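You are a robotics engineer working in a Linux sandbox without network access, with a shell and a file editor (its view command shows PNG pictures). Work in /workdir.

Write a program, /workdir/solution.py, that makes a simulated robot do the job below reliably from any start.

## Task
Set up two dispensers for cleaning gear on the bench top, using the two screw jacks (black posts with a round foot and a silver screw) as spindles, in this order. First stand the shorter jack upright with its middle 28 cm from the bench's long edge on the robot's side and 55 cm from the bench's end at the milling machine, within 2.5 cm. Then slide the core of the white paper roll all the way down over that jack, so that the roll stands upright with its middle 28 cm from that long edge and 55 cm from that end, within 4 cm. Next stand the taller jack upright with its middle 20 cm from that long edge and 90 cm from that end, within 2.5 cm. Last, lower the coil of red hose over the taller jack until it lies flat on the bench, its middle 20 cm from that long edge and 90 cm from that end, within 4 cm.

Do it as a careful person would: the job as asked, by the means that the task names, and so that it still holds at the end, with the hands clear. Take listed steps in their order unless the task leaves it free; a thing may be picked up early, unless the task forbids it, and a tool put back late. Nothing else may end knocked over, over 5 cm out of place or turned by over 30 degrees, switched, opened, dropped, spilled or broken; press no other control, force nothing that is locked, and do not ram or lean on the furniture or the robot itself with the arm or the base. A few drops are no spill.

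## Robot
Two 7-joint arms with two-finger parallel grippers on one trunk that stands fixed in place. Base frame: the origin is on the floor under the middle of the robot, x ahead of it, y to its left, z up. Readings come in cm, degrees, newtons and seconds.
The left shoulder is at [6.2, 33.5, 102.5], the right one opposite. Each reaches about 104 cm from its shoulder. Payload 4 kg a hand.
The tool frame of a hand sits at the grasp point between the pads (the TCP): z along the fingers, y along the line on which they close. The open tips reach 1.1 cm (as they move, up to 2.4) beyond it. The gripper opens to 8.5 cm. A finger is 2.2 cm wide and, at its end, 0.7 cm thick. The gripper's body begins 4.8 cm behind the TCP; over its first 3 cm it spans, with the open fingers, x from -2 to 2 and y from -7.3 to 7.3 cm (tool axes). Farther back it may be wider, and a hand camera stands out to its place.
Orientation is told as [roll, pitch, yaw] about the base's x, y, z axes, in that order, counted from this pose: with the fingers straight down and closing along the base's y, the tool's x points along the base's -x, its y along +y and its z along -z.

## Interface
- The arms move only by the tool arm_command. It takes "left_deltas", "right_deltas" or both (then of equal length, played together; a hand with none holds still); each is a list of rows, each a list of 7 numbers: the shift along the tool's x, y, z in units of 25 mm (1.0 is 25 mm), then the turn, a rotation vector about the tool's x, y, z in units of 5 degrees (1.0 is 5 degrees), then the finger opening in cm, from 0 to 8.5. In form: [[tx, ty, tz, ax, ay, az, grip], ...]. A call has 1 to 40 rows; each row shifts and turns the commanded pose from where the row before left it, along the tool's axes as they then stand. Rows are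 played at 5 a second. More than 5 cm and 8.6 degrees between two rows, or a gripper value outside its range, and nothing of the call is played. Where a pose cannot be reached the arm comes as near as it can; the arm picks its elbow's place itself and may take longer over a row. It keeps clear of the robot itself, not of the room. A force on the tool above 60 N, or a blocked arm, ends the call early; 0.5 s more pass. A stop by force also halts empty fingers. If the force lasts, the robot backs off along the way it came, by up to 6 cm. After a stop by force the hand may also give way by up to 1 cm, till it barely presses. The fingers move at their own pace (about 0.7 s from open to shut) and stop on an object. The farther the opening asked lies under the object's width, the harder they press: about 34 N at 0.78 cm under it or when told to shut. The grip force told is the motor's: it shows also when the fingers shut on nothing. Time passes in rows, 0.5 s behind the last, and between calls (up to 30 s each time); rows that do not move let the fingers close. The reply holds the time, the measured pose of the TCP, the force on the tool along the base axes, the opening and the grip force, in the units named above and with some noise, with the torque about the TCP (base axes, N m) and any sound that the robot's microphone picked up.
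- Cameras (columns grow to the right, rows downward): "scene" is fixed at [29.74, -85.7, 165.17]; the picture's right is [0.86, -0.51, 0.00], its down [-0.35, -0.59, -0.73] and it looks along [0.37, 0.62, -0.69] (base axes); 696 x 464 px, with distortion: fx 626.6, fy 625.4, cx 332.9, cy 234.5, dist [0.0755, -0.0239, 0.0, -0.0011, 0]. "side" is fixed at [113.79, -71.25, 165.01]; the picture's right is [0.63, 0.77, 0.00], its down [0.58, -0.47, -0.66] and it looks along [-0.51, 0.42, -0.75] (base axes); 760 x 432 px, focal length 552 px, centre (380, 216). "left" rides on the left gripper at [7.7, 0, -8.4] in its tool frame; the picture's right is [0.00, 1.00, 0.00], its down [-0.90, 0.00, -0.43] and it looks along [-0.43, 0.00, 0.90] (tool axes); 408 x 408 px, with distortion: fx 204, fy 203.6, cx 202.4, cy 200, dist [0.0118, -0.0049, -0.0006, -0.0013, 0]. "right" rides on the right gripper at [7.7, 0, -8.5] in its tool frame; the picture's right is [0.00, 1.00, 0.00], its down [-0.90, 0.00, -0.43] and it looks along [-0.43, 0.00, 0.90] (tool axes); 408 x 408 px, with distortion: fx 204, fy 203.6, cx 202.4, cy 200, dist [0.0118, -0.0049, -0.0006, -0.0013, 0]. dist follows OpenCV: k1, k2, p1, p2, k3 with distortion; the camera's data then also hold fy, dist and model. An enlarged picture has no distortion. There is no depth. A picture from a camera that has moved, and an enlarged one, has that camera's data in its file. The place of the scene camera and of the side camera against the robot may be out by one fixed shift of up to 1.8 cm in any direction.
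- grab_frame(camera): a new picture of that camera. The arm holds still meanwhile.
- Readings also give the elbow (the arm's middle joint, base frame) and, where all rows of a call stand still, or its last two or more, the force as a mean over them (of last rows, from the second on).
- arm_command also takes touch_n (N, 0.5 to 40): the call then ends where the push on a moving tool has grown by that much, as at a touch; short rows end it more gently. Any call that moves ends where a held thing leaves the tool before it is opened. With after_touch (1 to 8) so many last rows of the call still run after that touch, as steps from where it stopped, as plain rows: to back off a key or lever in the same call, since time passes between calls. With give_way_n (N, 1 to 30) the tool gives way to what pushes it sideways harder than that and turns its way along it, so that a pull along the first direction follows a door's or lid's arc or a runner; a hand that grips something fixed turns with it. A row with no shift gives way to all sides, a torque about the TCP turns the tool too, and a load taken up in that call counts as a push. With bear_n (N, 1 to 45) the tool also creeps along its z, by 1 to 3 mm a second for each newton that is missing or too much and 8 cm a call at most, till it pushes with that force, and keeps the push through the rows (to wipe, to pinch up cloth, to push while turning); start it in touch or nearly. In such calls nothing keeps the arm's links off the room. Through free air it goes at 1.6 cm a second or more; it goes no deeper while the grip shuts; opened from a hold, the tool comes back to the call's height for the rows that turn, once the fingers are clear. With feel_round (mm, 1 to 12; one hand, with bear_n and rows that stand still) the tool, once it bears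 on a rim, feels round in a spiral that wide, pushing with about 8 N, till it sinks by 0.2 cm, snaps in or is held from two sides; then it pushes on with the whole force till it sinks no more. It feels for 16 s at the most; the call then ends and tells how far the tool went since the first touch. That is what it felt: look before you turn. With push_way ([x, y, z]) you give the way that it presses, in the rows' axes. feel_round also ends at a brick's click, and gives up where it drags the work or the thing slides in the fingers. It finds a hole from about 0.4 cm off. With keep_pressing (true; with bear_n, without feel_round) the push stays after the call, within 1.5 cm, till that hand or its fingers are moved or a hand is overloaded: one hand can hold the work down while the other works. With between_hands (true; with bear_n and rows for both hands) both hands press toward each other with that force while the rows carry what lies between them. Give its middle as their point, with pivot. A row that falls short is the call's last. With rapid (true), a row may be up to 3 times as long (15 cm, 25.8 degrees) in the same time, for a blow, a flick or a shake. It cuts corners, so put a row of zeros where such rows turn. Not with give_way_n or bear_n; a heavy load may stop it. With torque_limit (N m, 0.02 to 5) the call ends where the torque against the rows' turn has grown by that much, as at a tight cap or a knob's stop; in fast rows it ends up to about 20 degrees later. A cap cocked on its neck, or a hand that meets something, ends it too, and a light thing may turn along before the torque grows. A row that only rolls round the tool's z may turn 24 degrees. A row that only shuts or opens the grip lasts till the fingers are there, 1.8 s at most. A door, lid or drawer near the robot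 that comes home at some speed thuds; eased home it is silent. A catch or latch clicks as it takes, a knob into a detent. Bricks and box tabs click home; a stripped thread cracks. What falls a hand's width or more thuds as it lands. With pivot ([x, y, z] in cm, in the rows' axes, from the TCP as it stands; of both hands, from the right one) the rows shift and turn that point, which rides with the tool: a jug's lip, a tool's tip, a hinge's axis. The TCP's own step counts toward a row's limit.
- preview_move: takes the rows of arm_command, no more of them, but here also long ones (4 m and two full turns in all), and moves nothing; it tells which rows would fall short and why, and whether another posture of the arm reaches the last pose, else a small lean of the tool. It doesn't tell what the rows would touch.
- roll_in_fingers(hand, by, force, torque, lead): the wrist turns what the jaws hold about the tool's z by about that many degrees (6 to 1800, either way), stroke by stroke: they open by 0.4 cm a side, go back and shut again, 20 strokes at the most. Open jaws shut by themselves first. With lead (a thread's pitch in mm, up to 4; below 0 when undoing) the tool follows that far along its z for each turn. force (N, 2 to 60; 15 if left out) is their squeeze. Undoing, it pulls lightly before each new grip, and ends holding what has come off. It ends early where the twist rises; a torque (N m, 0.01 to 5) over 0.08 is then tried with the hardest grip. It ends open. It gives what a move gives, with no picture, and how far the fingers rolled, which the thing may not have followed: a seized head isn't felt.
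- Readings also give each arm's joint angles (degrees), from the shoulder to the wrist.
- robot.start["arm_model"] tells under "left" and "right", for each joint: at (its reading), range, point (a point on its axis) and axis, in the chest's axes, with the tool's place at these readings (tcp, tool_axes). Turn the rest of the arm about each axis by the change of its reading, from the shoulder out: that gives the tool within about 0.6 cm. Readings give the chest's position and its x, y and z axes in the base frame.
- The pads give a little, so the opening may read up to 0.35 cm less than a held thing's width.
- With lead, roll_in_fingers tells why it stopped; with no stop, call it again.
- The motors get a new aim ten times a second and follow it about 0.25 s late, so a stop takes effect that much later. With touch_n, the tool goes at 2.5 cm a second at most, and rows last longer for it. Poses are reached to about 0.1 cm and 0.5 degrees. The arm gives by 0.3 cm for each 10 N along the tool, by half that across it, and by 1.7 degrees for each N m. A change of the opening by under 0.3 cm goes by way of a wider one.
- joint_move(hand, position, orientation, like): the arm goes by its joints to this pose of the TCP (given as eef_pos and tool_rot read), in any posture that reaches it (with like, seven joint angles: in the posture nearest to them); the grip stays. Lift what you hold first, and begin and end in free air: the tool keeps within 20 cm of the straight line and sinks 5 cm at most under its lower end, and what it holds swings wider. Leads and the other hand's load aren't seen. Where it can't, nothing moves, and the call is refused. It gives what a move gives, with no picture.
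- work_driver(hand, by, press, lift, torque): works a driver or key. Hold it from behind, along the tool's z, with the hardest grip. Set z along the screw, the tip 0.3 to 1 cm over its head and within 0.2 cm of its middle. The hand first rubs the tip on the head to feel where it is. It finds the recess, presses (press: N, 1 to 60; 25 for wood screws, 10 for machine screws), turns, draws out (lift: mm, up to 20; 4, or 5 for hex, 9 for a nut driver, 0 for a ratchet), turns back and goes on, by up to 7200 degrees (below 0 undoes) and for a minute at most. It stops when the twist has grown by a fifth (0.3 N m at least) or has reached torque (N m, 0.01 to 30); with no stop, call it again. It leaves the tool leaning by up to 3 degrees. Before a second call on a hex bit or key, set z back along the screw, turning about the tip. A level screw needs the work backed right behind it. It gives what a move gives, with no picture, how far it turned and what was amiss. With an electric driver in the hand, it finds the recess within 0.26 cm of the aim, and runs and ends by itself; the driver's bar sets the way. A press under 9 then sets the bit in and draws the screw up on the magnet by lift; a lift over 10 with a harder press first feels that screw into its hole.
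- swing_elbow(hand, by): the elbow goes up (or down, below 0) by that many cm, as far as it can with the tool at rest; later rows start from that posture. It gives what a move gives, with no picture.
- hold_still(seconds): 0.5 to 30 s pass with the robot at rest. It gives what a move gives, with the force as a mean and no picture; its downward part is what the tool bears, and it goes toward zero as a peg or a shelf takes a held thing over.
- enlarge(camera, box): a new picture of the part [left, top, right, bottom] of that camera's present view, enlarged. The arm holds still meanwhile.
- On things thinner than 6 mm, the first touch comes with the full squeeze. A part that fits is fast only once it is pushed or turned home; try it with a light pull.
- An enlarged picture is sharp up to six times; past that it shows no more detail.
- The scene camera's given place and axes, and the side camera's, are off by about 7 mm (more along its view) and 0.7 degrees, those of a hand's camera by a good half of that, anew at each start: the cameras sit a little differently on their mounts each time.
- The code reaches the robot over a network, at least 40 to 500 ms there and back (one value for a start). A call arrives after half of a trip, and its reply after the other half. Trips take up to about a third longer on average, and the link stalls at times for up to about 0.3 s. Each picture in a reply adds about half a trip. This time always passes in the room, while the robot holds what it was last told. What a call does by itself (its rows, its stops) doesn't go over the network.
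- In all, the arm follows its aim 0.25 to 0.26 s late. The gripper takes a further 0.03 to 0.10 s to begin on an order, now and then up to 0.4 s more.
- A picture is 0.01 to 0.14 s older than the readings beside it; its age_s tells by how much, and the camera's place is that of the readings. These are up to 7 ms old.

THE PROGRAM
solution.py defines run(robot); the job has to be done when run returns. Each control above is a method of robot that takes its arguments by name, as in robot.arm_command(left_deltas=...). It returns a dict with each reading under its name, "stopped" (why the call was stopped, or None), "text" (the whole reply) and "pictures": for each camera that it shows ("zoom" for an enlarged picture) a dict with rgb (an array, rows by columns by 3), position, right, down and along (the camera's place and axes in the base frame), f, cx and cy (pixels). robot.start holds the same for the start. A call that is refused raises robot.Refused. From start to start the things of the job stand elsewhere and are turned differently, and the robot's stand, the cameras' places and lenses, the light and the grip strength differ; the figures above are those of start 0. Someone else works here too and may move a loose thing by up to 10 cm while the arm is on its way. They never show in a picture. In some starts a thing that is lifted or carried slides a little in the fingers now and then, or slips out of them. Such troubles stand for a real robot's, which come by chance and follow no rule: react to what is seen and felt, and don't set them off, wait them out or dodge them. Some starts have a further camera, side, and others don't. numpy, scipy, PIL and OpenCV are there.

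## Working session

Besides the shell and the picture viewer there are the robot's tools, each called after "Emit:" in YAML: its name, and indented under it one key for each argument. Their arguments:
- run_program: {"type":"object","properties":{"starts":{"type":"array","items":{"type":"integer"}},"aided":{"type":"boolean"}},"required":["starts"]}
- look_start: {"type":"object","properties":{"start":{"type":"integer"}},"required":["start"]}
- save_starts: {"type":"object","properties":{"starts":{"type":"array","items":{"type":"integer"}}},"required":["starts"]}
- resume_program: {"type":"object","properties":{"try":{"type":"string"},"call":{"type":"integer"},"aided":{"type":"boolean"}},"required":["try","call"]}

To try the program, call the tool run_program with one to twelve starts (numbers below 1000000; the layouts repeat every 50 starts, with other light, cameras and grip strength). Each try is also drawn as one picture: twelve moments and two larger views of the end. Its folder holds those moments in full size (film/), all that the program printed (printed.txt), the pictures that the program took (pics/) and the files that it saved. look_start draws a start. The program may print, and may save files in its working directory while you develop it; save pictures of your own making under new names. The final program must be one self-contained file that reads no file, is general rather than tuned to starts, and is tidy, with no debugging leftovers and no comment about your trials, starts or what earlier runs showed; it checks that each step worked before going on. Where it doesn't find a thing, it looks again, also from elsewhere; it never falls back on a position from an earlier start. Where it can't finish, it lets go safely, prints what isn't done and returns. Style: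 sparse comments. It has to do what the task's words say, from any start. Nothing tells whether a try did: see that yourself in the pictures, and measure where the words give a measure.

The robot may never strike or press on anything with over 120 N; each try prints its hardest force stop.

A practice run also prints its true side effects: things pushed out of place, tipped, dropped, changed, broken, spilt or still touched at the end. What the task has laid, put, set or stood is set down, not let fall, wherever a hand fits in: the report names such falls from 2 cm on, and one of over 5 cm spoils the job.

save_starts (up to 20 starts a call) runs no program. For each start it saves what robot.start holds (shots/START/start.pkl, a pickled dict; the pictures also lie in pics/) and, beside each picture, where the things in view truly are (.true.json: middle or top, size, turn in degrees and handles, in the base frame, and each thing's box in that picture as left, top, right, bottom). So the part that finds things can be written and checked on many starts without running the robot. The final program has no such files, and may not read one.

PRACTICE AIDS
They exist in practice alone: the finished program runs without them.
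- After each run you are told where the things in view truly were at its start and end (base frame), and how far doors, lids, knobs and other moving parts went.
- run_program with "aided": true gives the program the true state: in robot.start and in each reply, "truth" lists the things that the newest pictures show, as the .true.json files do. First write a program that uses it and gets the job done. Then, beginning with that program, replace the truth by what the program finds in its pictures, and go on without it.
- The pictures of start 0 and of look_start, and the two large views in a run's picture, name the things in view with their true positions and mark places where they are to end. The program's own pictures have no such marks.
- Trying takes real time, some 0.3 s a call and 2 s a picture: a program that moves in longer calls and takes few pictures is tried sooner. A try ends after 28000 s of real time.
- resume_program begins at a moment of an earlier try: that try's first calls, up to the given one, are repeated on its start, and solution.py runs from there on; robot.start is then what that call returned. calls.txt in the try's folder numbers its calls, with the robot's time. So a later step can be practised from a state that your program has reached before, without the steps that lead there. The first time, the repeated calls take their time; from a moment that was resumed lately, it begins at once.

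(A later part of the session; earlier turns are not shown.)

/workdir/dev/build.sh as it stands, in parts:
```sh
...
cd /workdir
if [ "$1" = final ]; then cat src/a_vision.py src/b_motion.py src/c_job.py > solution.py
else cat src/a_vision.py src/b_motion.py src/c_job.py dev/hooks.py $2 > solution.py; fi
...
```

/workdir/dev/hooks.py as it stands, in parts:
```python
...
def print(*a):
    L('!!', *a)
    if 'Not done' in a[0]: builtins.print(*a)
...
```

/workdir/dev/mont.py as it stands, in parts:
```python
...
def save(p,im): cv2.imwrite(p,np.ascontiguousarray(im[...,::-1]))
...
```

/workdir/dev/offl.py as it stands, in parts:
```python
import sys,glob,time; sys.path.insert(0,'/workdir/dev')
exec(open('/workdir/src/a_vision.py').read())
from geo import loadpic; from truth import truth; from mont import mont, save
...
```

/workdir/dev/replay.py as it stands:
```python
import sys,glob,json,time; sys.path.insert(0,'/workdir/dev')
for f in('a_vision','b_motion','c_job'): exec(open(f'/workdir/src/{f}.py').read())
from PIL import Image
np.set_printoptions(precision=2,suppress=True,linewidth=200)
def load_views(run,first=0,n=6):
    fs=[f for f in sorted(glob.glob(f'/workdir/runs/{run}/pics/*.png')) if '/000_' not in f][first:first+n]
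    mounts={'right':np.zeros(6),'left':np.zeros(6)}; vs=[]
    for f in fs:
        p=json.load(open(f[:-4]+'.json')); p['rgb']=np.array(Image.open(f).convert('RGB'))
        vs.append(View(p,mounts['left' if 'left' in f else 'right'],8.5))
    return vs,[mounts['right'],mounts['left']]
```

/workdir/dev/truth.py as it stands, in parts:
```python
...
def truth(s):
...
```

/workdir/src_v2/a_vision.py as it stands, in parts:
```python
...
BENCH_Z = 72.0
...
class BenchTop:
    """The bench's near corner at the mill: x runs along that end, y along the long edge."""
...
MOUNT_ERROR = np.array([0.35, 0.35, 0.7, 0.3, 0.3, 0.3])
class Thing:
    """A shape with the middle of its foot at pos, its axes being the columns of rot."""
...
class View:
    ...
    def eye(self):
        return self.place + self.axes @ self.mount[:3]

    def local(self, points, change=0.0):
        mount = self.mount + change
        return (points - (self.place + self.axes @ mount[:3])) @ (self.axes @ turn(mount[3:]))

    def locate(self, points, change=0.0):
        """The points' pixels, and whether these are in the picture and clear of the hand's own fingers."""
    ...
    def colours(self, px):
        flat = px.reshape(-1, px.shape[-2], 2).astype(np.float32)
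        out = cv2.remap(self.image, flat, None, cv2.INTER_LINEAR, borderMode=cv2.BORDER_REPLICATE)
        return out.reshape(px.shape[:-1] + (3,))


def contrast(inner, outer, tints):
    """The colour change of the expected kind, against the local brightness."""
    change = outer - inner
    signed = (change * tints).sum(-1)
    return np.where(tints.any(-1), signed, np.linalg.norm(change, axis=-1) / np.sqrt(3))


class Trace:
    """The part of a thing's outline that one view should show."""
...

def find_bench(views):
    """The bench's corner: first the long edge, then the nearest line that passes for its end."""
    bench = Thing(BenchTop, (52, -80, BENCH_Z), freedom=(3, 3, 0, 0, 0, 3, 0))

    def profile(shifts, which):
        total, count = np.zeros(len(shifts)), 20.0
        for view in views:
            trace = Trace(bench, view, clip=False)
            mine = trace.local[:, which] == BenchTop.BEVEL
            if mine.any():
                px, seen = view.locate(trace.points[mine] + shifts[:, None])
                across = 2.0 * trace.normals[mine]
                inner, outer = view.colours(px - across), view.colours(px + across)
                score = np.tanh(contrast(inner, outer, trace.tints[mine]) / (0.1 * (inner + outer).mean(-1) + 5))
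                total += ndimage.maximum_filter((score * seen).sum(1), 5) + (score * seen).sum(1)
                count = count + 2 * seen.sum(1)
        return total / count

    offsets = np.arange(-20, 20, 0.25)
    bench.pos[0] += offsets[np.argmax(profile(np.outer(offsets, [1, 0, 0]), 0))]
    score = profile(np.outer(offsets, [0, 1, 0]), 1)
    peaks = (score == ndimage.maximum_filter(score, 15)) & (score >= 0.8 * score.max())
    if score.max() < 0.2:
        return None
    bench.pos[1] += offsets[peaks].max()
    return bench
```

```bash
cd /workdir; sed -n 1,330p src/c_job.py
```

```text
# ---------------------------------------------------------------- the bench

# Distances from the bench's long edge and from its end, in the order of the steps.
GOALS = {SHORT: (28, 55), ROLL: (28, 55), TALL: (20, 90), HOSE: (20, 90)}
SPINDLES = {ROLL: SHORT, HOSE: TALL}
# Where hands keep out, from the bench's corner: the mill's panel, the mill, the tools on the bench.
KEEP_OUT = [((-8, -40, 11), (46, 19, 90)), ((-8, -40, -5), (110, 1, 90)),
            ((-2, 133, -5), (75, 180, 26)), ((34, 103, -5), (75, 180, 12))]
# The core comes to rest on the jack's foot, this high over the bench.
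SEAT = 2.1
SEEN, SURE, CERTAIN = 0.5, 0.75, 0.9


class Scene:
    """What the pictures have shown of the bench and the things on it."""

    def __init__(self):
        self.bench = None
        self.things = {}

    def on_bench(self, x, y):
        return self.bench.pos + self.bench.rot @ (x, y, 0)

    def others(self, *names):
        return [thing for name, thing in self.things.items() if name not in names]

    def obstacles(self, *without):
        if not self.things:
            return []
        return [*self.others(*without), *(Box(self.bench.pos + low, self.bench.pos + high) for low, high in KEEP_OUT)]

    def encircles(self, name, foot=None):
        """Whether the thing is a roll or coil that, with its foot there, is round its jack."""
        if name not in SPINDLES:
            return False
        jack = self.things[SPINDLES[name]]
        foot = self.things[name].pos if foot is None else foot
        return jack.lean < 10 and flat_distance(foot, jack.pos) < SHAPES[name].rings[0, 2]

    def has_room(self, name, spot, room, *without):
        """Whether the thing can stand on the bench there with so much room round it."""
        shape = SHAPES[name]
        axis = spot + np.outer(np.linspace(1, shape.height, 6), UP)
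        return spot[0] > self.bench.pos[0] + 0.75 * shape.radius and all(
            other.gap(axis).min() > shape.radius + room for other in self.obstacles(name, *without))

    def free_spots(self, name, room):
        """Places with so much room for the thing, the nearest first."""
        here = np.r_[self.things[name].pos[:2], BENCH_Z]
        spots = [here] + [self.on_bench(x, y) for x in range(10, 37, 4) for y in range(36, 124, 4)]
        return sorted((spot for spot in spots if self.has_room(name, spot, room)), key=lambda spot: flat_distance(spot, here))

    def learn(self, views, mounts):
        """Finds the bench and the things, and measures how the hand cameras sit."""
        self.bench = find_bench(views)
        if self.bench is None:
            raise Setback("the bench's corner wasn't found")
        things = {name: self.search([standing(SHAPES[name], UP)], views)[0] for name in (HOSE, ROLL)}
        jacks = self.search([standing(SHAPES[SHORT], UP)], views)[:2]
        fit([self.bench, *things.values(), *jacks], views, reaches=(2, 1.5, 1, 0.6), mounts=mounts)
        things[SHORT], things[TALL] = sorted(jacks, key=lambda jack: tallness(jack, views, things.values()))
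        things[TALL].shape = SHAPES[TALL]
        for mount in mounts:
            mount[:] = 0
        fit([self.bench, *things.values()], views, mounts=mounts)
        for name, thing in things.items():
            if support(thing, views, [other for other in things.values() if other is not thing]) < SEEN:
                for mount in mounts:
                    mount[:] = 0
                raise Setback(f"the {name} wasn't found")
        self.things = things

    def search(self, models, views):
        return candidates(models, views, self.on_bench(0, 15), self.on_bench(62, 130), 5)

    def recognise(self, name, trials, views, enough=SEEN):
        """The trial pose that the pictures bear out best, if any."""
        others = self.others(name)
        twin = self.things.get({SHORT: TALL, TALL: SHORT}.get(name))
        best = None
        for trial in trials:
            if name in SPINDLES and trial.lean < 45:
                trial.freedom = np.array(PROPPED)
                fit([trial], views, others)
                if trial.pos[2] < BENCH_Z + 1:
                    trial = standing(trial.shape, trial.middle)
            fit([trial], views, others)
            score = support(trial, views, others)
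            if score > enough and not (twin and flat_distance(trial.pos, twin.pos) < 4):
                best, enough = trial, score
            if enough > SURE:
                break
        return best

    def find_near(self, name, views):
        """The thing where it was last known to be, or not far from there."""
        known = self.things[name]
        trials = [copy.copy(known)]
        if name == ROLL and flat_distance(known.pos, self.things[SHORT].pos) < 8:
            # It may be down on the jack, or caught on top of the post, upright or leaning.
            foot = self.things[SHORT].pos
            trials += [Thing(known.shape, foot + height * UP) for height in (SEAT, SHORT_POST)]
            trials += [Thing(known.shape, foot + SHORT_POST * UP, turn(14 * heading(a))) for a in range(0, 360, 60)]
        return self.recognise(name, trials, views) or self.recognise(
            name, candidates([standing(known.shape, UP)], views, known.middle - 14, known.middle + 14, 3), views)

    def find_anywhere(self, name, views):
        shape, last = SHAPES[name], self.things[name].middle
        found = self.recognise(name, self.search([standing(shape, UP)], views), views)
        if found or name == HOSE:
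            return found
        fallen = [lying(shape, azimuth) for azimuth in range(0, 180 if name == ROLL else 360, 12)]
        return self.recognise(name, candidates(fallen, views, last - 20, last + 20, 6), views) or self.recognise(
            name, self.search(fallen, views), views)

    def update(self, missing, views, finder):
        """Looks for the missing things and returns those that weren't found."""
        left = []
        for name in missing:
            roll = self.things[ROLL]
            if name == SHORT and ROLL not in left and roll.lean < 20 and roll.pos[2] > BENCH_Z + 1:
                found = self.things[SHORT] if flat_distance(roll.pos, self.things[SHORT].pos) < 0.8 else standing(
                    SHAPES[SHORT], roll.pos)
            else:
                found = finder(name, views)
            if found:
                self.things[name] = found
            else:
                left.append(name)
        return left

    def confirm(self, name, view, tolerance):
        """If the thing is in view, measures it anew and makes sure that it wasn't moved."""
        known = self.things[name]
        if len(Trace(known, view, self.others(name)).px) < 10:
            return
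        found = self.recognise(name, [copy.copy(known)], [view], 0.7 * SEEN)
        if not found or flat_distance(found.middle, known.middle) > tolerance:
            raise Setback(f"the {name} isn't where it was")
        self.things[name] = found

    def confirm_around(self, name, view):
        """Makes sure that no thing near this one shows up in another place than it had."""
        for other, thing in self.things.items():
            hidden = other == SHORT and self.encircles(ROLL)
            if other != name and not hidden and flat_distance(thing.pos, self.things[name].pos) < 35:
                found = self.find_near(other, [view])
                if found and flat_distance(found.middle, thing.middle) > 2.5 and support(
                        found, [view], self.others(other)) > SURE:
                    raise Setback(f"the {other} isn't where it was")


# ---------------------------------------------------------------- grips

# Tilt is counted from the thing's axis; offset leads from its foot to the TCP: ahead, to the left, up.
Grip = namedtuple("Grip", "tilt offset opening run_in handicap pinch", defaults=[0.0, 0.0])
Plan = namedtuple("Plan", "arm grip pick put")
CORE_ROOM = 3.25


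def core_grip(tilt, pinch=0.0, deepest=3.9):
    """One finger goes into the roll's core, as deep as its slanting width fits there."""
    sin, cos, tan = (f(np.radians(tilt)) for f in (np.sin, np.cos, np.tan))
    depth = min(max((CORE_ROOM - 2.2 * cos) / tan, CORE_ROOM * sin * cos), deepest)
    span = depth * tan + min(depth / tan, 2.2 * cos)
    ahead = depth * tan - span / 2 + 1.1 * cos - 2.15 * sin
    return Grip(tilt, (ahead, -3.45, 23 - depth + 1.1 * sin + 2.15 * cos), 5.7, 7, 0.08 * tilt, pinch)


def grips(name, threading):
    """Ways to hold an upright thing."""
    if name == HOSE:
        return [Grip(tilt, (0, side * 11.5, 3.7), 7.0, 12, 0.04 * tilt) for tilt in (0, 10, 20) for side in (-1, 1)]
    if name == ROLL:
        # A firm pinch would flatten the core too much for the jack's post.
        return [core_grip(tilt, 3.15) for tilt in range(10, 23, 2)] if threading else [
            core_grip(tilt) for tilt in range(10, 60, 2)]
    return [Grip(tilt, (0, 0, SHAPES[name].height - 1.4), WIDE, 10, 0.03 * abs(tilt - 25))
            for tilt in range(10, 75, 5)]


def grip_poses(thing, azimuths, grip):
    offsets = turn(np.outer(azimuths, UP)) @ grip.offset
    axes = axes_of(np.c_[offsets, azimuths, np.full(len(azimuths), grip.tilt), 0 * azimuths])
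    return pose_of(thing.pos + offsets @ thing.rot.T, thing.rot @ axes)


def fallen_grips(thing):
    """For a thing on its side: poses that hold an end, each with the other end's rim point on the bench."""
    shape = thing.shape
    if shape is SHAPES[ROLL]:
        for foot, axis in ((thing.pos, thing.axis), (thing.top, -thing.axis)):
            for tilt, side in itertools.product((20, 30, 40, 50, 60, 68), (-1, 1)):
                ahead, left, up = core_grip(tilt, deepest=2.0).offset
                wall = foot + side * left * np.cross(UP, axis)
                yield np.r_[wall + up * axis - ahead * UP, azimuth_of(-axis), 90 - tilt, 0], wall - shape.radius * UP
        return
    for turned, tilt, bank in itertools.product((0, 180), (0, 10, 20, 30, 40), (0, -8, 8)):
        pose = backed(np.r_[thing.top - thing.axis, azimuth_of(thing.axis) + turned, tilt, bank], PAD)
        pose[2] = BENCH_Z + 0.2 + 2.3 * np.cos(np.radians(tilt)) + 1.1 * np.sin(np.radians(tilt)) + 0.04 * abs(bank)
        pose[3] = azimuth_of(heading(pose[3]))
        yield pose, thing.pos - shape.radius * UP


def raising_arc(thing, pick, rim, pull, swing, tilt):
    """Poses that draw the fallen thing nearer by pull and raise its held end about the rim.

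    On the way the hand swings about the upright by that angle and comes to that tilt. A jack turns
    between the pads by its own weight; the light roll does so only halfway, then the hand turns it.
    """
    share = np.linspace(0, 1, 13)[1:]
    held = backed(pick, -PAD)[:3] - rim
    rising = turn(np.outer(share * thing.lean, unit(np.cross(held, UP)))) @ held
    points = rim + pull * unit(held * (1, 1, 0)) + np.einsum("nij,nj->ni", turn(np.outer(share * swing, UP)), rising)
    halfway = tilt + 45 if thing.shape is SHAPES[ROLL] else (pick[4] + tilt) / 2
    tilts = np.interp(share, (0, 0.5, 1), (pick[4], halfway, tilt))
    return backed(np.c_[points, pick[3] + share * swing, tilts, (1 - share) * pick[5]], PAD)


# ---------------------------------------------------------------- the job

HOMES = {"right": (55, -30, 115, 0, 20, 0), "left": (55, 24, 115, 0, 20, 0)}
RESTS = {"right": (44, -40, 115, 0, 15, 0), "left": (44, 40, 115, 0, 15, 0)}
SIDE_VIEWS = [("left", (66, 14, 110, -42, 50, 0)), ("right", (64, -20, 112, 32, 48, 0)),
              ("right", (68, -27, 112, -15, 50, 0)), ("right", (66, -26, 101, -48, 58, 0))]
VIEW_CHANGES = np.array([(0, 0, 0, 0, 0, 0), (5, 6, 1, -10, -5, 0), (-6, -3, 2, 10, 4, 0)])
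SAFE_Z = 106.0
CARRY, HOVER = 2.5, 4.0
ROUNDS = 24


class Job:
    def __init__(self, robot):
        self.setbacks = (Setback, robot.Refused)
        self.arms = {side: Arm(robot, side) for side in ("right", "left")}
        self.scene = Scene()
        self.placed = set()
        self.failed_picks = []
        self.failed_surveys = 0

    def other_arm(self, arm):
        return next(other for other in self.arms.values() if other is not arm)

    def obstacles(self, arm):
        return [other for other in self.scene.obstacles() if other is not arm.load] + [self.other_arm(arm).hand]

    def fits(self, arm, pose):
        return arm.slack(pose[None]) > 0 and arm.clearance(pose[None], self.obstacles(arm), arm.width) > 1

    # ------------------------------------------------------------ moving and looking

    def travel(self, arm, goal):
        """Goes there on a free path; just over the bench a load is carried slowly and stops at a touch."""
        goal = np.array(goal, float)
        if np.abs(goal - arm.pose).max() < 0.7:
            return
        path = arm.find_path(goal, self.obstacles(arm))[1:]
        arm.check_reach(*path)
        if not arm.load:
            arm.move(*path)
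            return
        for pose in path:
            if arm.load.pos[2] + min(pose[2] - arm.pose[2], 0) > BENCH_Z + 2 * CARRY:
                arm.move(pose, step=2.5)
            elif not arm.move(pose, step=1, touch=4):
                raise Setback("the load touched something")

    def retire(self, arm, pose):
        """Takes the empty hand up to that pose, and the arm into its easy posture."""
        pose = np.array(pose, float)
        if abs(arm.pose[3]) < 170 or self.scene.things:
            try:
                self.travel(arm, pose)
            except Setback as setback:
                print("Going round:", setback)
        if np.abs(pose - arm.pose).max() > 2:
            arm.move(raised(arm.pose, 112 - arm.pose[2]))
            if arm.pose[1] < -45:
                arm.move(np.r_[36, -42, 114, arm.pose[3:]])
        if np.abs(pose - arm.pose).max() > 2 or arm.twisted:
            arm.swing_to(pose)

    def survey(self):
        """Brings the places of all things up to date, with more views while one is missing."""
        scene = self.scene
        views = [arm.look() for arm in self.arms.values()]
        missing = [HOSE, ROLL, TALL, SHORT]
        self.failed_surveys += 1
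        for side, pose in [*SIDE_VIEWS, (None, None)]:
            if scene.things:
                missing = scene.update(missing, views, scene.find_near)
            if not missing or not side:
                break
            arm, pose = self.arms[side], pose + VIEW_CHANGES[(self.failed_surveys - 1) % len(VIEW_CHANGES)]
            self.retire(self.other_arm(arm), RESTS[self.other_arm(arm).side])
            if self.fits(arm, pose):
                self.travel(arm, pose)
                views.append(arm.look())
        if not scene.things:
            scene.learn(views, [arm.mount for arm in self.arms.values()])
        elif missing := scene.update(missing, views, scene.find_anywhere):
            raise Setback(f"the {missing[0]} wasn't found")
        self.failed_surveys = 0

    # ------------------------------------------------------------ planning

    def doubt(self, picks):
        """How many picks like each of these have gone wrong."""
        return sum(np.all(np.abs(picks - failed) < (3, 3, 3, 15, 6, 6), axis=-1) for failed in self.failed_picks)

    def lifts(self, name, goal):
        """How high the thing has to be raised where it is, and over the goal."""
        things = self.scene.things
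        return [things[SPINDLES[name]].top[2] + HOVER - foot[2] if self.scene.encircles(name, foot) else CARRY
                for foot in (things[name].pos, goal)]

    def plan(self, name, goal, *without):
        """The roomiest way to take the upright thing to the goal."""
        thing, there = self.scene.things[name], Thing(SHAPES[name], goal)
        ignored = (name, *without, SPINDLES.get(name) if self.scene.encircles(name, goal) else None)
        if any(other.gap(thing.shape.surface() + goal).min() < 1 for other in self.scene.others(*ignored)):
            return None
        swings = np.arange(-130, 131, 10.0) if name == HOSE else np.arange(-80, 81, 10.0)
        obstacles, lifts = self.scene.obstacles(name, *without), self.lifts(name, goal)
        best, top = None, -np.inf
        for arm, grip in itertools.product(self.arms.values(), grips(name, lifts[1] > CARRY)):
            ends = []
            for end, lift in zip((thing, there), lifts):
```

```bash
cd /workdir; sed -n 330,580p src/c_job.py
```

```text
            for end, lift in zip((thing, there), lifts):
                poses = grip_poses(end, azimuth_of(end.pos - arm.shoulder) + swings, grip)
                route = np.vstack([poses, backed(poses, grip.run_in / 2), backed(poses, grip.run_in),
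                                   lifted(poses, end, lift)])
                room = arm.clearance(route, obstacles, grip.opening).reshape(4, -1).min(0)
                slack = arm.slack(route).reshape(4, -1).min(0)
                merit = room.clip(None, 4) + 0.3 * slack.clip(None, 3) - 0.03 * abs(end.pos[1] - arm.shoulder[1])
                merit -= (0.003 if name == HOSE else 0.02) * np.abs(swings) + self.doubt(poses)
                ends.append((poses, np.where((room > 1) & (slack > 0), merit, -np.inf)))
            (picks, pick_merit), (puts, put_merit) = ends
            merits = pick_merit[:, None] + put_merit - 0.01 * np.abs(picks[:, 3:4] - puts[:, 3]) - grip.handicap
            i, j = np.unravel_index(np.argmax(merits), merits.shape)
            if merits[i, j] > top:
                best, top = Plan(arm, grip, picks[i], puts[j]), merits[i, j]
        return best

    def plan_raising(self, name, *without):
        """The easiest way to raise the fallen thing by one end."""
        thing, obstacles = self.scene.things[name], self.scene.obstacles(name, *without)
        grip = Grip(0, None, 5.7, 7, pinch=3.35 if name == ROLL else 0.0)

        def free(arm, poses):
            return arm.slack(poses, 30).min() > 0 and arm.clearance(poses, obstacles, grip.opening).min() > 0.7

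        options = []
        for arm, (pick, rim) in itertools.product(self.arms.values(), fallen_grips(thing)):
            if free(arm, np.array([pick, backed(pick, grip.run_in)])):
                for pull, swing, tilt in itertools.product((0, 8, 16, 24), range(-120, 121, 30), range(0, 41, 10)):
                    slip = abs(tilt - 20) - pick[4] if name == ROLL else abs(tilt - pick[4])
                    cost = 0.1 * pull + 0.02 * abs(swing) + 0.05 * slip + 0.3 * abs(pick[5]) + self.doubt(pick)
                    options.append((cost + 0.01 * flat_distance(arm.shoulder, rim), arm, pick, rim, pull, swing, tilt))
        for _, arm, pick, rim, *shape in sorted(options, key=lambda option: option[0]):
            arc = raising_arc(thing, pick, rim, *shape)
            spot = np.r_[backed(arc[-1], -PAD)[:2], BENCH_Z]
            if free(arm, np.vstack([arc, backed(arc[-1], grip.run_in)])) and self.scene.has_room(name, spot, 3, *without):
                return Plan(arm, grip, pick, arc)
        return None

    # ------------------------------------------------------------ handling

    def take(self, name, plan, onward):
        """Closes the fingers on the thing, if the arm can go on from there; returns how far it was off."""
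        arm, grip, scene = plan.arm, plan.grip, self.scene
        planned = scene.things[name]
        self.failed_picks.append(plan.pick)
        self.retire(self.other_arm(arm), RESTS[self.other_arm(arm).side])
        above = arm.viewpoint(planned.middle, plan.pick[3], max(grip.tilt, 34), SAFE_Z, self.obstacles(arm))
        if above is not None:
            self.travel(arm, above)
            view = arm.look()
            scene.confirm(name, view, 1.5)
            scene.confirm_around(name, view)
        if arm.opening != grip.opening:
            arm.set_grip(grip.opening)
        self.travel(arm, backed(plan.pick, grip.run_in))
        scene.confirm(name, arm.look(), 1.5)
        held = (plan.pick[:3] - planned.pos) @ planned.rot
        pick = np.r_[scene.things[name].pos + scene.things[name].rot @ held, plan.pick[3:]]
        ready = backed(pick, grip.run_in)
        arm.check_reach(ready, pick, *onward)
        arm.move(ready, step=1)
        try:
            if not arm.move(pick, step=0.5, touch=2.5) and np.linalg.norm((arm.pose - pick)[:3]) > 0.5:
                raise Setback(f"the hand met something on its way to the {name}")
            scene.confirm(name, arm.look(), 1.5 if name == HOSE else 0.8)
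            self.placed.discard(name)
            arm.set_grip(grip.pinch)
            if not max(1.6, grip.pinch + 0.07) < arm.width < 4.4:
                arm.set_grip(grip.opening)
                raise Setback(f"the grip on the {name} failed")
        except Setback:
            arm.move(ready, step=1)
            raise
        self.failed_picks.pop()
        return pick - plan.pick

    def lower(self, arm, foot):
        """Lowers the load until it rests on something; returns how far above that foot it did."""
        touch = {SHAPES[HOSE]: 10, SHAPES[ROLL]: 3}.get(arm.load.shape, 5)
        pose = arm.pose_for(foot)
        if arm.pose[2] < pose[2] + 4 or arm.move(raised(pose, 3), step=0.5, touch=touch):
            arm.move(raised(pose, -1.5), step=0.15, touch=touch)
        return arm.pose[2] - pose[2]

    def release(self, arm, grip):
        arm.set_grip(grip.opening)
        arm.move(backed(arm.pose, grip.run_in), step=1)

    def measure_over_jack(self, arm, azimuths):
        """Measures the held roll against its jack, the other hand looking on from these directions."""
        things, helper = self.scene.things, self.other_arm(arm)
        views = []
        for azimuth in azimuths:
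            pose = helper.viewpoint(things[SHORT].top + 3 * UP, azimuth, 64, 99, self.obstacles(helper))
            if pose is not None:
                self.travel(helper, pose)
                views.append(helper.look())
        own_view, others = arm.look(), self.scene.others(ROLL, SHORT)
        best, enough = None, SEEN
        # The roll may have turned between the pads.
        for angle in (0, 8, -8, 16, -16):
            roll, jack = copy.copy(arm.load), copy.copy(things[SHORT])
            swing = turn(angle * roll.pinch)
            roll.pos, roll.rot = arm.hand.pos + swing @ (roll.pos - arm.hand.pos), swing @ roll.rot
            fit([roll, jack], [*views, own_view], others, reaches=(2.5, 2, 1.5, 1, 0.6, 0.35, 0.25))
            score = support(roll, views, [jack, *others])
            if score > enough and support(jack, views, [roll, *others]) > SEEN:
                best, enough = (roll, jack), score
            if enough > CERTAIN:
                break
        if best is None:
            raise Setback("the roll and its jack can't be made out")
        things[ROLL], things[SHORT] = best
        arm.hold(things[ROLL])

    def thread_roll(self, arm):
        """Brings the core down over the jack's head and post."""
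        azimuths = [-30, -80]
        for shift in (0, 0, -0.3, 0.3, -0.6, 0.6):
            self.measure_over_jack(arm, azimuths)
            azimuths.reverse()
            seat = self.scene.things[SHORT].pos + SEAT * UP + shift * arm.hand.rot[:, 1] * (1, 1, 0)
            start, end = arm.pose_for(seat, arm.load.pos[2] - seat[2]), arm.pose_for(seat, CARRY)
            arm.check_reach(start, end)
            arm.move(start, step=0.4)
            if arm.move(end, step=0.12, touch=2.5) or arm.load.pos[2] < seat[2] + CARRY + 0.5:
                return
            arm.move(lifted(arm.pose, arm.load, 1.2), step=0.4)
        raise Setback("the core doesn't go over the jack")

    def transfer(self, name, goal, plan):
        arm, things = plan.arm, self.scene.things
        lift, drop = self.lifts(name, goal)
        self.take(name, plan, [lifted(plan.pick, things[name], lift),
                               lifted(plan.put, Thing(SHAPES[name], goal), drop), plan.put])
        if name == ROLL:
            things[name].squash, things[name].freedom = 0.12, np.array(PINCHED)
        arm.hold(things[name])
        arm.move(lifted(arm.pose, arm.load, lift), step=0.8)
        self.travel(arm, arm.pose_for(goal, drop, plan.put[3]))
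        if name == ROLL and drop > CARRY:
            self.thread_roll(arm)
            goal = np.r_[arm.load.pos[:2], goal[2]]
        elif not arm.move(arm.pose_for(goal, drop), step=0.5, touch=4):
            raise Setback("the load touched something")
        if self.lower(arm, goal) > 4:
            raise Setback("the load met something on its way down")
        self.release(arm, plan.grip)
        things[name].pos[2] = goal[2]

    def raise_fallen(self, name, plan):
        arm, thing = plan.arm, self.scene.things[name]
        arc = plan.put + self.take(name, plan, plan.put[2::3])
        if not plan.grip.pinch:
            arm.set_grip(arm.width - LIGHT_GRIP)
        for pose in arc:
            arm.move(pose, step=0.8)
        self.release(arm, plan.grip)
        self.scene.things[name] = standing(thing.shape, backed(arc[-1], -PAD))

    def make_room(self, name, planner, goal):
        """Puts aside what is in the way or, with nothing in the way, brings the thing itself nearer."""
        things = self.scene.things
        loose = [other for other in things if other != name and other not in self.placed and things[other].lean < 45]
        culprit = next((other for other in loose if planner(other)), name)
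        thing = things[culprit]
        for room in (8, 4) if thing.lean < 45 else ():
            for spot in self.scene.free_spots(culprit, room):
                apart = flat_distance(spot, goal) - SHAPES[name].radius - thing.shape.radius
                plan = apart > room and flat_distance(spot, thing.pos) > 5 and self.plan(culprit, spot)
                things[culprit] = standing(thing.shape, spot)
                helps = plan and planner()
                things[culprit] = thing
                if helps:
                    return self.transfer(culprit, spot, plan)
        raise Setback(f"no room to handle the {name}")

    def do_step(self, name):
        for fallen, thing in self.scene.things.items():
            if thing.lean > 45:
                if plan := self.plan_raising(fallen):
                    return self.raise_fallen(fallen, plan)
                return self.make_room(fallen, lambda *without: self.plan_raising(fallen, *without), thing.middle)
        goal = self.scene.things[SHORT].pos + SEAT * UP if name == ROLL else self.scene.on_bench(*GOALS[name])
        if plan := self.plan(name, goal):
            self.transfer(name, goal, plan)
            self.placed.add(name)
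        else:
            self.make_room(name, lambda *without: self.plan(name, goal, *without), goal)

    def put_aside(self, arm):
        """Sets down what the hand still holds, on the nearest free spot."""
        name = next(name for name, thing in self.scene.things.items() if thing is arm.load)
        if self.scene.encircles(name):
            jack = self.scene.things[SPINDLES[name]]
            arm.move(lifted(arm.pose, arm.load, max(jack.top[2] + HOVER - arm.load.pos[2], 0)), step=0.8)
        for spot in self.scene.free_spots(name, 1.5):
            pose = arm.pose_for(spot, CARRY)
            if self.fits(arm, pose):
                if flat_distance(spot, arm.load.pos) > 0.1:
                    self.travel(arm, pose)
                break
        self.lower(arm, np.r_[arm.load.pos[:2], BENCH_Z])
        self.release(arm, grips(name, False)[0])

    def clear_hands(self):
        for arm in self.arms.values():
            if arm.load:
                self.put_aside(arm)
            elif self.scene.things and arm.pose[2] < SAFE_Z - 8:
                if arm.opening < 5:
                    arm.set_grip(5.7)
                arm.move(backed(arm.pose, 6), step=1)
        for arm in self.arms.values():
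            self.retire(arm, HOMES[arm.side])

    def undone(self):
        for name in [name for name in GOALS if name in self.placed]:
            thing = self.scene.things[name]
            off = flat_distance(thing.middle, self.scene.on_bench(*GOALS[name]))
            if name in SPINDLES:
                good = (off < 3.4 and SPINDLES[name] in self.placed and self.scene.encircles(name)
                        and thing.pos[2] < BENCH_Z + (SEAT if name == ROLL else 0) + 1.5)
            else:
                good = off < 2.0
            if not good or thing.lean > 8:
                self.placed.discard(name)
        return [name for name in GOALS if name not in self.placed]

    def work(self):
        for rounds_left in range(ROUNDS, -1, -1):
            try:
                self.clear_hands()
                if self.failed_surveys > len(VIEW_CHANGES):
                    return
                self.survey()
                if not self.undone():
                    return
                if rounds_left:
                    self.do_step(self.undone()[0])
            except self.setbacks as setback:
                print("Trying again:", setback)


def run(robot):
    job = Job(robot)
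    job.work()
    for name in job.undone():
        print(f"Not done: the {name} isn't in its place.")
```

```bash
cd /workdir; ls runs | tr '\n' ' '; echo; cat dev/truth.py; cat dev/mont.py; cat dev/ev.py; ls runs/022_*110* runs/022_*110*/pics | head -60
```

```text
004_start1 005_start32 006_start1 007_start1 008_start1 009_start32 009_start35 009_start7 009_start9 010_start24 010_start34 010_start46 010_start7 011_start3 012_start0 012_start11 012_start5 012_start7 013_start0 013_start13 013_start20 013_start32 013_start5 013_start9 014_start0 014_start5 015_start0 015_start5 016_start0 016_start50 017_start0 017_start1 017_start5 017_start7 018_start12 018_start15 018_start16 018_start18 019_start12 019_start15 019_start16 019_start18 020_start12 020_start15 020_start4 021_start12 021_start15 021_start4 022_start102 022_start103 022_start108 022_start110 022_start114 022_start117 022_start119 022_start120 022_start121 022_start124 022_start130 022_start132 
import glob,json,numpy as np
def truth(s):
    s%=50; th={}
    for f in glob.glob(f'/workdir/shots/{s}/pics/*.true.json'):
        for t in json.load(open(f))['things']:
            n=t['name']
            if n=='screw jack': n='tall' if t['size'][2]>10 else 'short'
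            n={'paper towel roll':'roll','coiled hose':'hose','steel bench top':'bench'}.get(n,n)
            if n in('tall','short','roll','hose'): th[n]=np.array(t['centre'][:2])
            if n=='bench': th[n]=np.array(t['top'][:2])-[26.5,82.8]
    if s==36: th['bench']=np.array([50,-77.8])
    return th
import pickle, sys, numpy as np, cv2
def load(s): return pickle.load(open(f'/workdir/shots/{s}/start.pkl','rb'))
def mont(ims, cols, w, h):
    rows=(len(ims)+cols-1)//cols
    M=np.zeros((rows*h,cols*w,3),np.uint8)
    for i,(lab,im) in enumerate(ims):
        k=min(w/im.shape[1],h/im.shape[0])
        r=cv2.resize(im,None,fx=k,fy=k,interpolation=cv2.INTER_AREA if k<1 else cv2.INTER_CUBIC)[:h,:w].copy()
        cv2.putText(r,str(lab),(4,16),0,0.55,(255,255,0),2)
        M[i//cols*h:i//cols*h+r.shape[0], i%cols*w:i%cols*w+r.shape[1]]=r
    return M
def save(p,im): cv2.imwrite(p,np.ascontiguousarray(im[...,::-1]))
if __name__=='__main__':
    cam=sys.argv[1]; ss=[int(x) for x in sys.argv[2:]]
    save('/workdir/dev/m.png',mont([(s,load(s)['pictures'][cam]['rgb']) for s in ss],3,620,420))
# ev.py RUNPREFIX : events per start
import sys,glob,re
for d in sorted(glob.glob(f'/workdir/runs/{sys.argv[1]}*')):
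    out=[]; step=''; last=''; grip_t=0; t=0; snags=0; inthread=False
    for l in open(d+'/log.txt'):
        m=re.match(r'\s+#(\d+) t(\d+) (\w+) (\w)(\d*) \[([^\]]*)\] w([\d.]+)',l)
        if m: last=f"#{m[1]}{m[4]}{m[5]} z{float(m[6].split()[2]):.0f}"; t=int(m[2])
        r=re.search(r'in row (\d+)',l)
        if m and r: last+=f" row{r[1]}"
        if l.startswith('> do_step'): step=l.split()[2]
        if l.startswith('> '): inthread=l.startswith('> thread')
        if inthread and 'touch2.5' in l and 'stopped' in l: out.append(f'snag({last})')
        if m and 'thud' in l: out.append('thud')
        if m and 'left the tool' in l or m and 'held thing' in l: out.append('LEFT')
        if l.startswith('!!'): out.append(f"[{step} {last}: {l[3:].replace('Trying again: ','').strip()[:46]}]")
        if 'PANEL' in l and float(l.split()[1])<3: out.append('PANEL'+l.split()[1])
        if l.startswith('< find_anywhere'): out.append('ANYWHERE')
        if l.startswith('> raise'): out.append('RAISE')
        if 'Traceback' in l: out.append('CRASH')
    print(d.split('start')[1],t,' '.join(out))
runs/022_start110:
calls.txt
film
film.png
log.txt
pics
printed.txt
solution.py

runs/022_start110/pics:
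000_left.json
000_left.png
000_right.json
000_right.png
000_scene.json
000_scene.png
000_side.json
000_side.png
010_right.json
010_right.png
011_left.json
011_left.png
017_left.json
017_left.png
023_right.json
023_right.png
026_right.json
026_right.png
030_right.json
030_right.png
036_right.json
036_right.png
037_left.json
037_left.png
043_left.json
043_left.png
049_right.json
049_right.png
053_right.json
053_right.png
056_right.json
056_right.png
060_right.json
060_right.png
063_right.json
063_right.png
069_right.json
069_right.png
077_right.json
077_right.png
078_left.json
078_left.png
084_right.json
084_right.png
087_right.json
087_right.png
092_right.json
092_right.png
109_right.json
109_right.png
```

```bash
cd /workdir; cat > dev/benchprof.py <<'E'
exec(open('/workdir/dev/replay.py').read())
from truth import truth
import matplotlib; matplotlib.use('Agg'); import matplotlib.pyplot as plt
runs=[r.split('/')[-1] for r in sorted(glob.glob('/workdir/runs/017_*')+glob.glob('/workdir/runs/018_*')+glob.glob('/workdir/runs/022_*'))]
fig,ax=plt.subplots(5,4,figsize=(16,12)); ax=ax.ravel()
for a,r in zip(ax,runs):
    s=int(r.split('start')[1]); tb=truth(s)['bench']
    views,m=load_views(r,0,6)
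    bench=Thing(BenchTop,(tb[0],tb[1],BENCH_Z))
    offsets=np.arange(-30,25,0.25); shifts=np.outer(offsets,[0,1,0])
    for i,view in enumerate(views):
        trace=Trace(bench,view,clip=False); mine=trace.local[:,1]==BenchTop.BEVEL
        if mine.any():
            px,seen=view.locate(trace.points[mine]+shifts[:,None]); across=2.0*trace.normals[mine]
            inner,outer=view.colours(px-across),view.colours(px+across)
            score=np.tanh(contrast(inner,outer,trace.tints[mine])/(0.1*(inner+outer).mean(-1)+5))
            a.plot(offsets,(score*seen).sum(1)/42,label=str(i))
    a.set_title(f'{s} {tb}'); a.legend(fontsize=6); a.grid()
plt.tight_layout(); plt.savefig('/workdir/dev/m.png',dpi=80)
E
python3 dev/benchprof.py
```

```text
Traceback (most recent call last):
  File "/workdir/dev/benchprof.py", line 3, in <module>
    import matplotlib; matplotlib.use('Agg'); import matplotlib.pyplot as plt
    ^^^^^^^^^^^^^^^^^
ModuleNotFoundError: No module named 'matplotlib'
```

```bash
cd /workdir; cat > dev/benchprof.py <<'E'
exec(open('/workdir/dev/replay.py').read())
from truth import truth
runs=[r.split('/')[-1] for r in sorted(glob.glob('/workdir/runs/017_*')+glob.glob('/workdir/runs/018_*')+glob.glob('/workdir/runs/022_*'))]
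W,H=400,220; M=np.full((5*H,4*W,3),255,np.uint8)
cols=[(0,0,0),(255,0,0),(0,160,0),(0,0,255),(200,0,200),(0,180,180)]
for k,r in enumerate(runs):
    s=int(r.split('start')[1]); tb=truth(s)['bench']
    views,m=load_views(r,0,6)
    bench=Thing(BenchTop,(tb[0],tb[1],BENCH_Z))
    offsets=np.arange(-30,25,0.25); shifts=np.outer(offsets,[0,1,0])
    im=np.full((H,W,3),255,np.uint8)
    X=lambda o:((o+30)/55*W).astype(int); Y=lambda v:(H*0.6-v*H*0.55).astype(int)
    cv2.line(im,(int(30/55*W),0),(int(30/55*W),H),(200,200,200)); cv2.line(im,(0,int(H*.6)),(W,int(H*.6)),(200,200,200))
    for i,view in enumerate(views):
        trace=Trace(bench,view,clip=False); mine=trace.local[:,1]==BenchTop.BEVEL
        if mine.any():
            px,seen=view.locate(trace.points[mine]+shifts[:,None]); across=2.0*trace.normals[mine]
            inner,outer=view.colours(px-across),view.colours(px+across)
            score=np.tanh(contrast(inner,outer,trace.tints[mine])/(0.1*(inner+outer).mean(-1)+5))
            cv2.polylines(im,[np.c_[X(offsets),Y((score*seen).sum(1)/42)].astype(np.int32)],False,cols[i],1,cv2.LINE_AA)
    cv2.putText(im,f'{s} {tb}',(4,14),0,0.45,(0,0,0),1); cv2.rectangle(im,(0,0),(W-1,H-1),(0,0,0))
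    M[k//4*H:k//4*H+H,k%4*W:k%4*W+W]=im
Image.fromarray(M).save('/workdir/dev/m.png')
E
python3 dev/benchprof.py
```

```text
(no output)
```

View /workdir/dev/m.png

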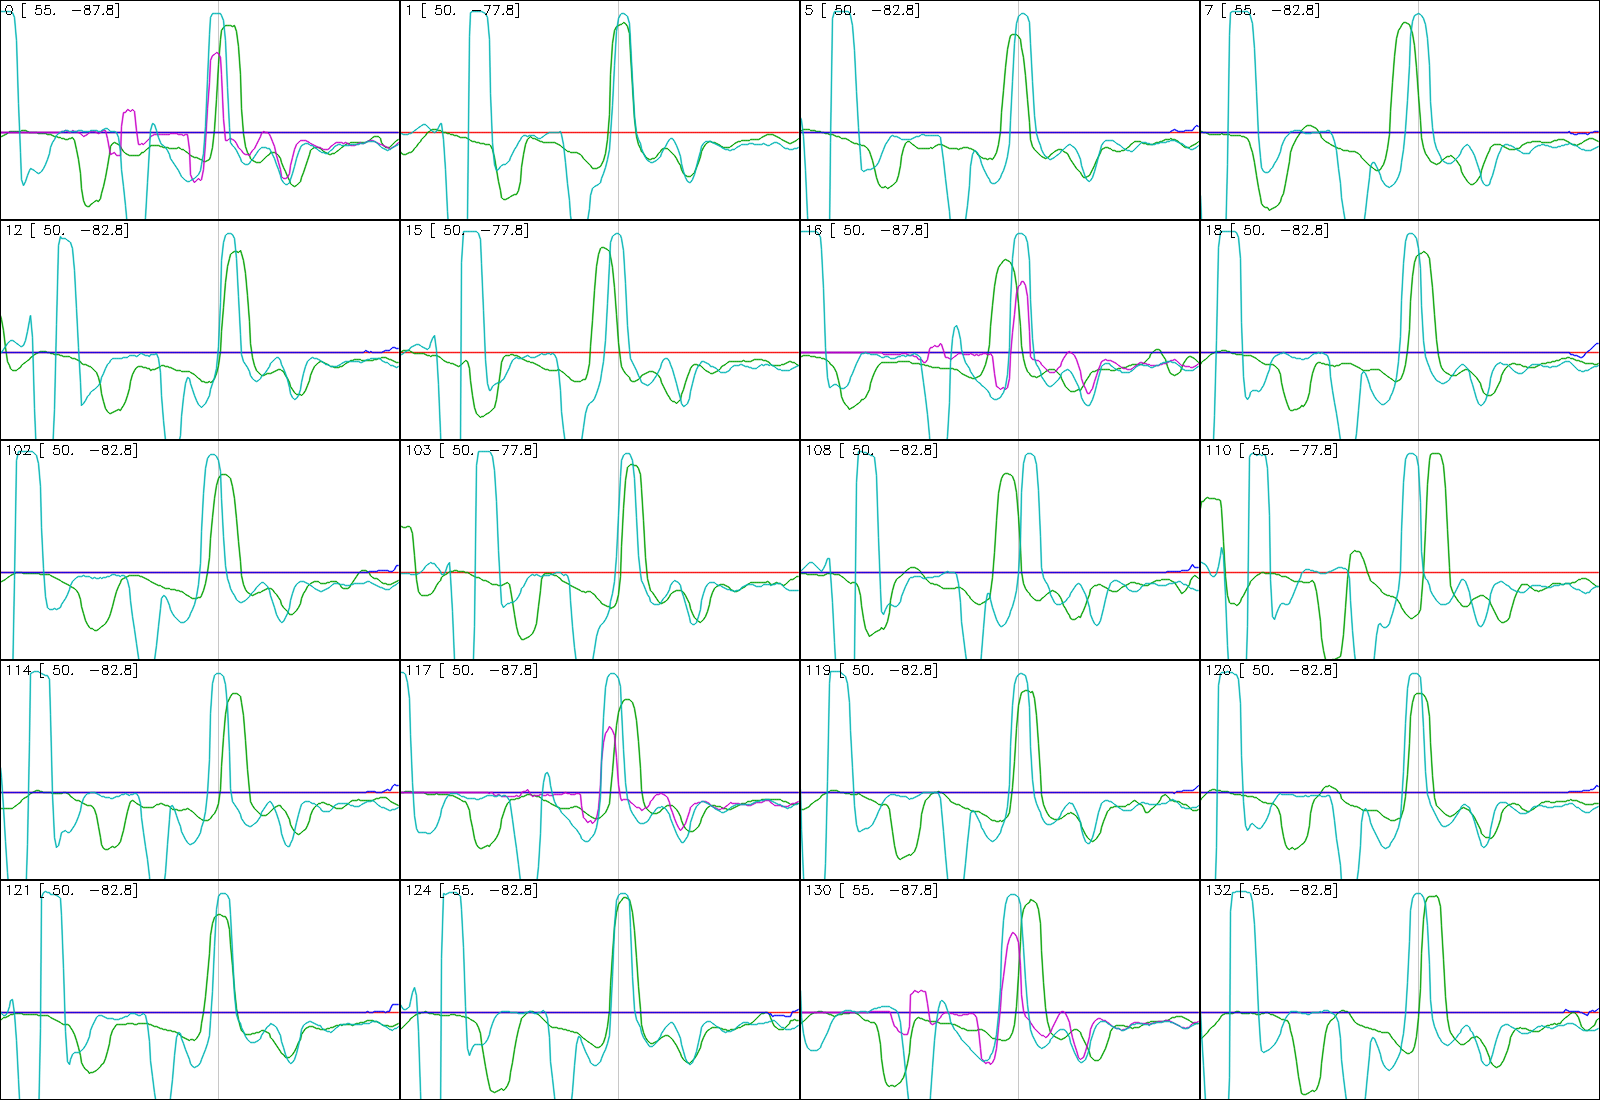

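```bash
cd /workdir; cp -r src src_v3; python3 - <<'E'
p='src/a_vision.py'; s=open(p).read()
i=s.index('def find_bench(views):')
s=s[:i]+'''def find_bench(views):
    """The bench's corner: first the long edge, then the nearest line that passes for its end."""
    bench = Thing(BenchTop, (52, -80, BENCH_Z), freedom=(3, 3, 0, 0, 0, 3, 0))
    offsets = np.arange(-22, 22, 0.25)

    def profile(axis, leeway):
        """How well the views show a line at each offset, if they may disagree by the leeway."""
        total, count = np.zeros(len(offsets)), 10.0
        for view in views:
            trace = Trace(bench, view, clip=False)
            mine = trace.local[:, axis] == BenchTop.BEVEL
            if mine.any():
                px, seen = view.locate(trace.points[mine] + np.outer(offsets, np.eye(3)[axis])[:, None])
                across = 2.0 * trace.normals[mine]
                inner, outer = view.colours(px - across), view.colours(px + across)
                score = np.tanh(contrast(inner, outer, trace.tints[mine]) / (0.1 * (inner + outer).mean(-1) + 5))
                total += ndimage.maximum_filter((score * seen).sum(1), int(4 * leeway) + 1)
                count = count + seen.sum(1)
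        return ndimage.gaussian_filter(total / count, 2 * leeway)

    bench.pos[0] += offsets[np.argmax(profile(0, 1))]
    score = profile(1, 4)
    peaks = (score == ndimage.maximum_filter(score, 15)) & (score > max(0.3, 0.6 * score.max()))
    if not peaks.any():
        return None
    bench.pos[1] += offsets[peaks].max()
    return bench
'''
open(p,'w').write(s)
E
cat > dev/benchtest.py <<'E'
exec(open('/workdir/dev/replay.py').read())
from truth import truth
import re
src=open('/workdir/src/a_vision.py').read()
src=src[src.index('def find_bench'):].replace("    if not peaks.any():","    global DBG; DBG=[(round(float(o+bench.pos[1]),1),round(float(v),2)) for o,v,p in zip(offsets,score,score == ndimage.maximum_filter(score, 15)) if p and v>0.1]\n    if not peaks.any():")
exec(src)
runs=[r.split('/')[-1] for r in sorted(glob.glob('/workdir/runs/017_*')+glob.glob('/workdir/runs/018_*')+glob.glob('/workdir/runs/022_*'))]
rng=np.random.default_rng(1)
for r in runs:
    s=int(r.split('start')[1]); tb=truth(s)['bench']
    views,m=load_views(r,0,6)
    b=find_bench(views); d0=DBG
    errs=[];sc=[]
    for k in range(12):
        for mm in m: mm[:]=rng.normal(size=6)*MOUNT_ERROR
        bb=find_bench(views); errs.append(bb.pos[:2]-tb if bb else [99,99]); sc.append(DBG[-1][1] if DBG else 0)
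    print(s,tb,b.pos[:2]-tb,d0,'worst',np.abs(errs).max(0),min(sc))
E
OMP_NUM_THREADS=1 python3 dev/benchtest.py
```

```text
0 [ 55.  -87.8] [0.   0.55] [(-87.2, 0.76)] worst [0.5 2.2] 0.43
1 [ 50.  -77.8] [-0.75  0.55] [(-97.2, 0.46), (-77.2, 0.78)] worst [0.75 1.95] 0.62
5 [ 50.  -82.8] [-0.25  0.05] [(-82.8, 0.76)] worst [0.75 1.7 ] 0.59
7 [ 55.  -82.8] [ 0.25 -0.7 ] [(-83.5, 0.75)] worst [0.75 2.45] 0.57
12 [ 50.  -82.8] [-0.75  1.8 ] [(-81.0, 0.77)] worst [1.   3.05] 0.63
15 [ 50.  -77.8] [ 0.   -0.95] [(-97.8, 0.43), (-78.8, 0.74)] worst [0.5  1.95] 0.64
16 [ 50.  -87.8] [-0.25 -0.45] [(-88.2, 0.74)] worst [1.  2.2] 0.52
18 [ 50.  -82.8] [ 0.  -0.2] [(-83.0, 0.76)] worst [0.25 1.95] 0.55
102 [ 50.  -82.8] [-0.5 -0.2] [(-83.0, 0.76)] worst [1.  2.8] 0.61
103 [ 50.  -77.8] [-0.25  1.55] [(-96.2, 0.47), (-76.2, 0.77)] worst [0.75 3.8 ] 0.66
108 [ 50.  -82.8] [0.  0.3] [(-82.5, 0.67)] worst [0.75 1.8 ] 0.32
110 [ 55.  -77.8] [0.5 0.8] [(-102.0, 0.5), (-77.0, 0.66)] worst [ 0.75 24.2 ] 0.37
114 [ 50.  -82.8] [-0.25  1.05] [(-81.8, 0.72)] worst [0.75 1.55] 0.61
117 [ 50.  -87.8] [-0.25  0.05] [(-87.8, 0.76)] worst [0.5  1.95] 0.48
119 [ 50.  -82.8] [-0.25  0.8 ] [(-82.0, 0.77)] worst [1.  1.8] 0.64
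120 [ 50.  -82.8] [-0.5 -0.2] [(-83.0, 0.77)] worst [1.  1.2] 0.66
121 [ 50.  -82.8] [-0.25  0.55] [(-82.2, 0.77)] worst [0.5  2.55] 0.64
124 [ 55.  -82.8] [0.  0.8] [(-82.0, 0.78)] worst [1.  2.3] 0.61
130 [ 55.  -87.8] [-0.75  0.3 ] [(-87.5, 0.74)] worst [1.25 2.05] 0.39
132 [ 55.  -82.8] [0.25 1.05] [(-81.8, 0.76)] worst [1.   2.05] 0.5
```

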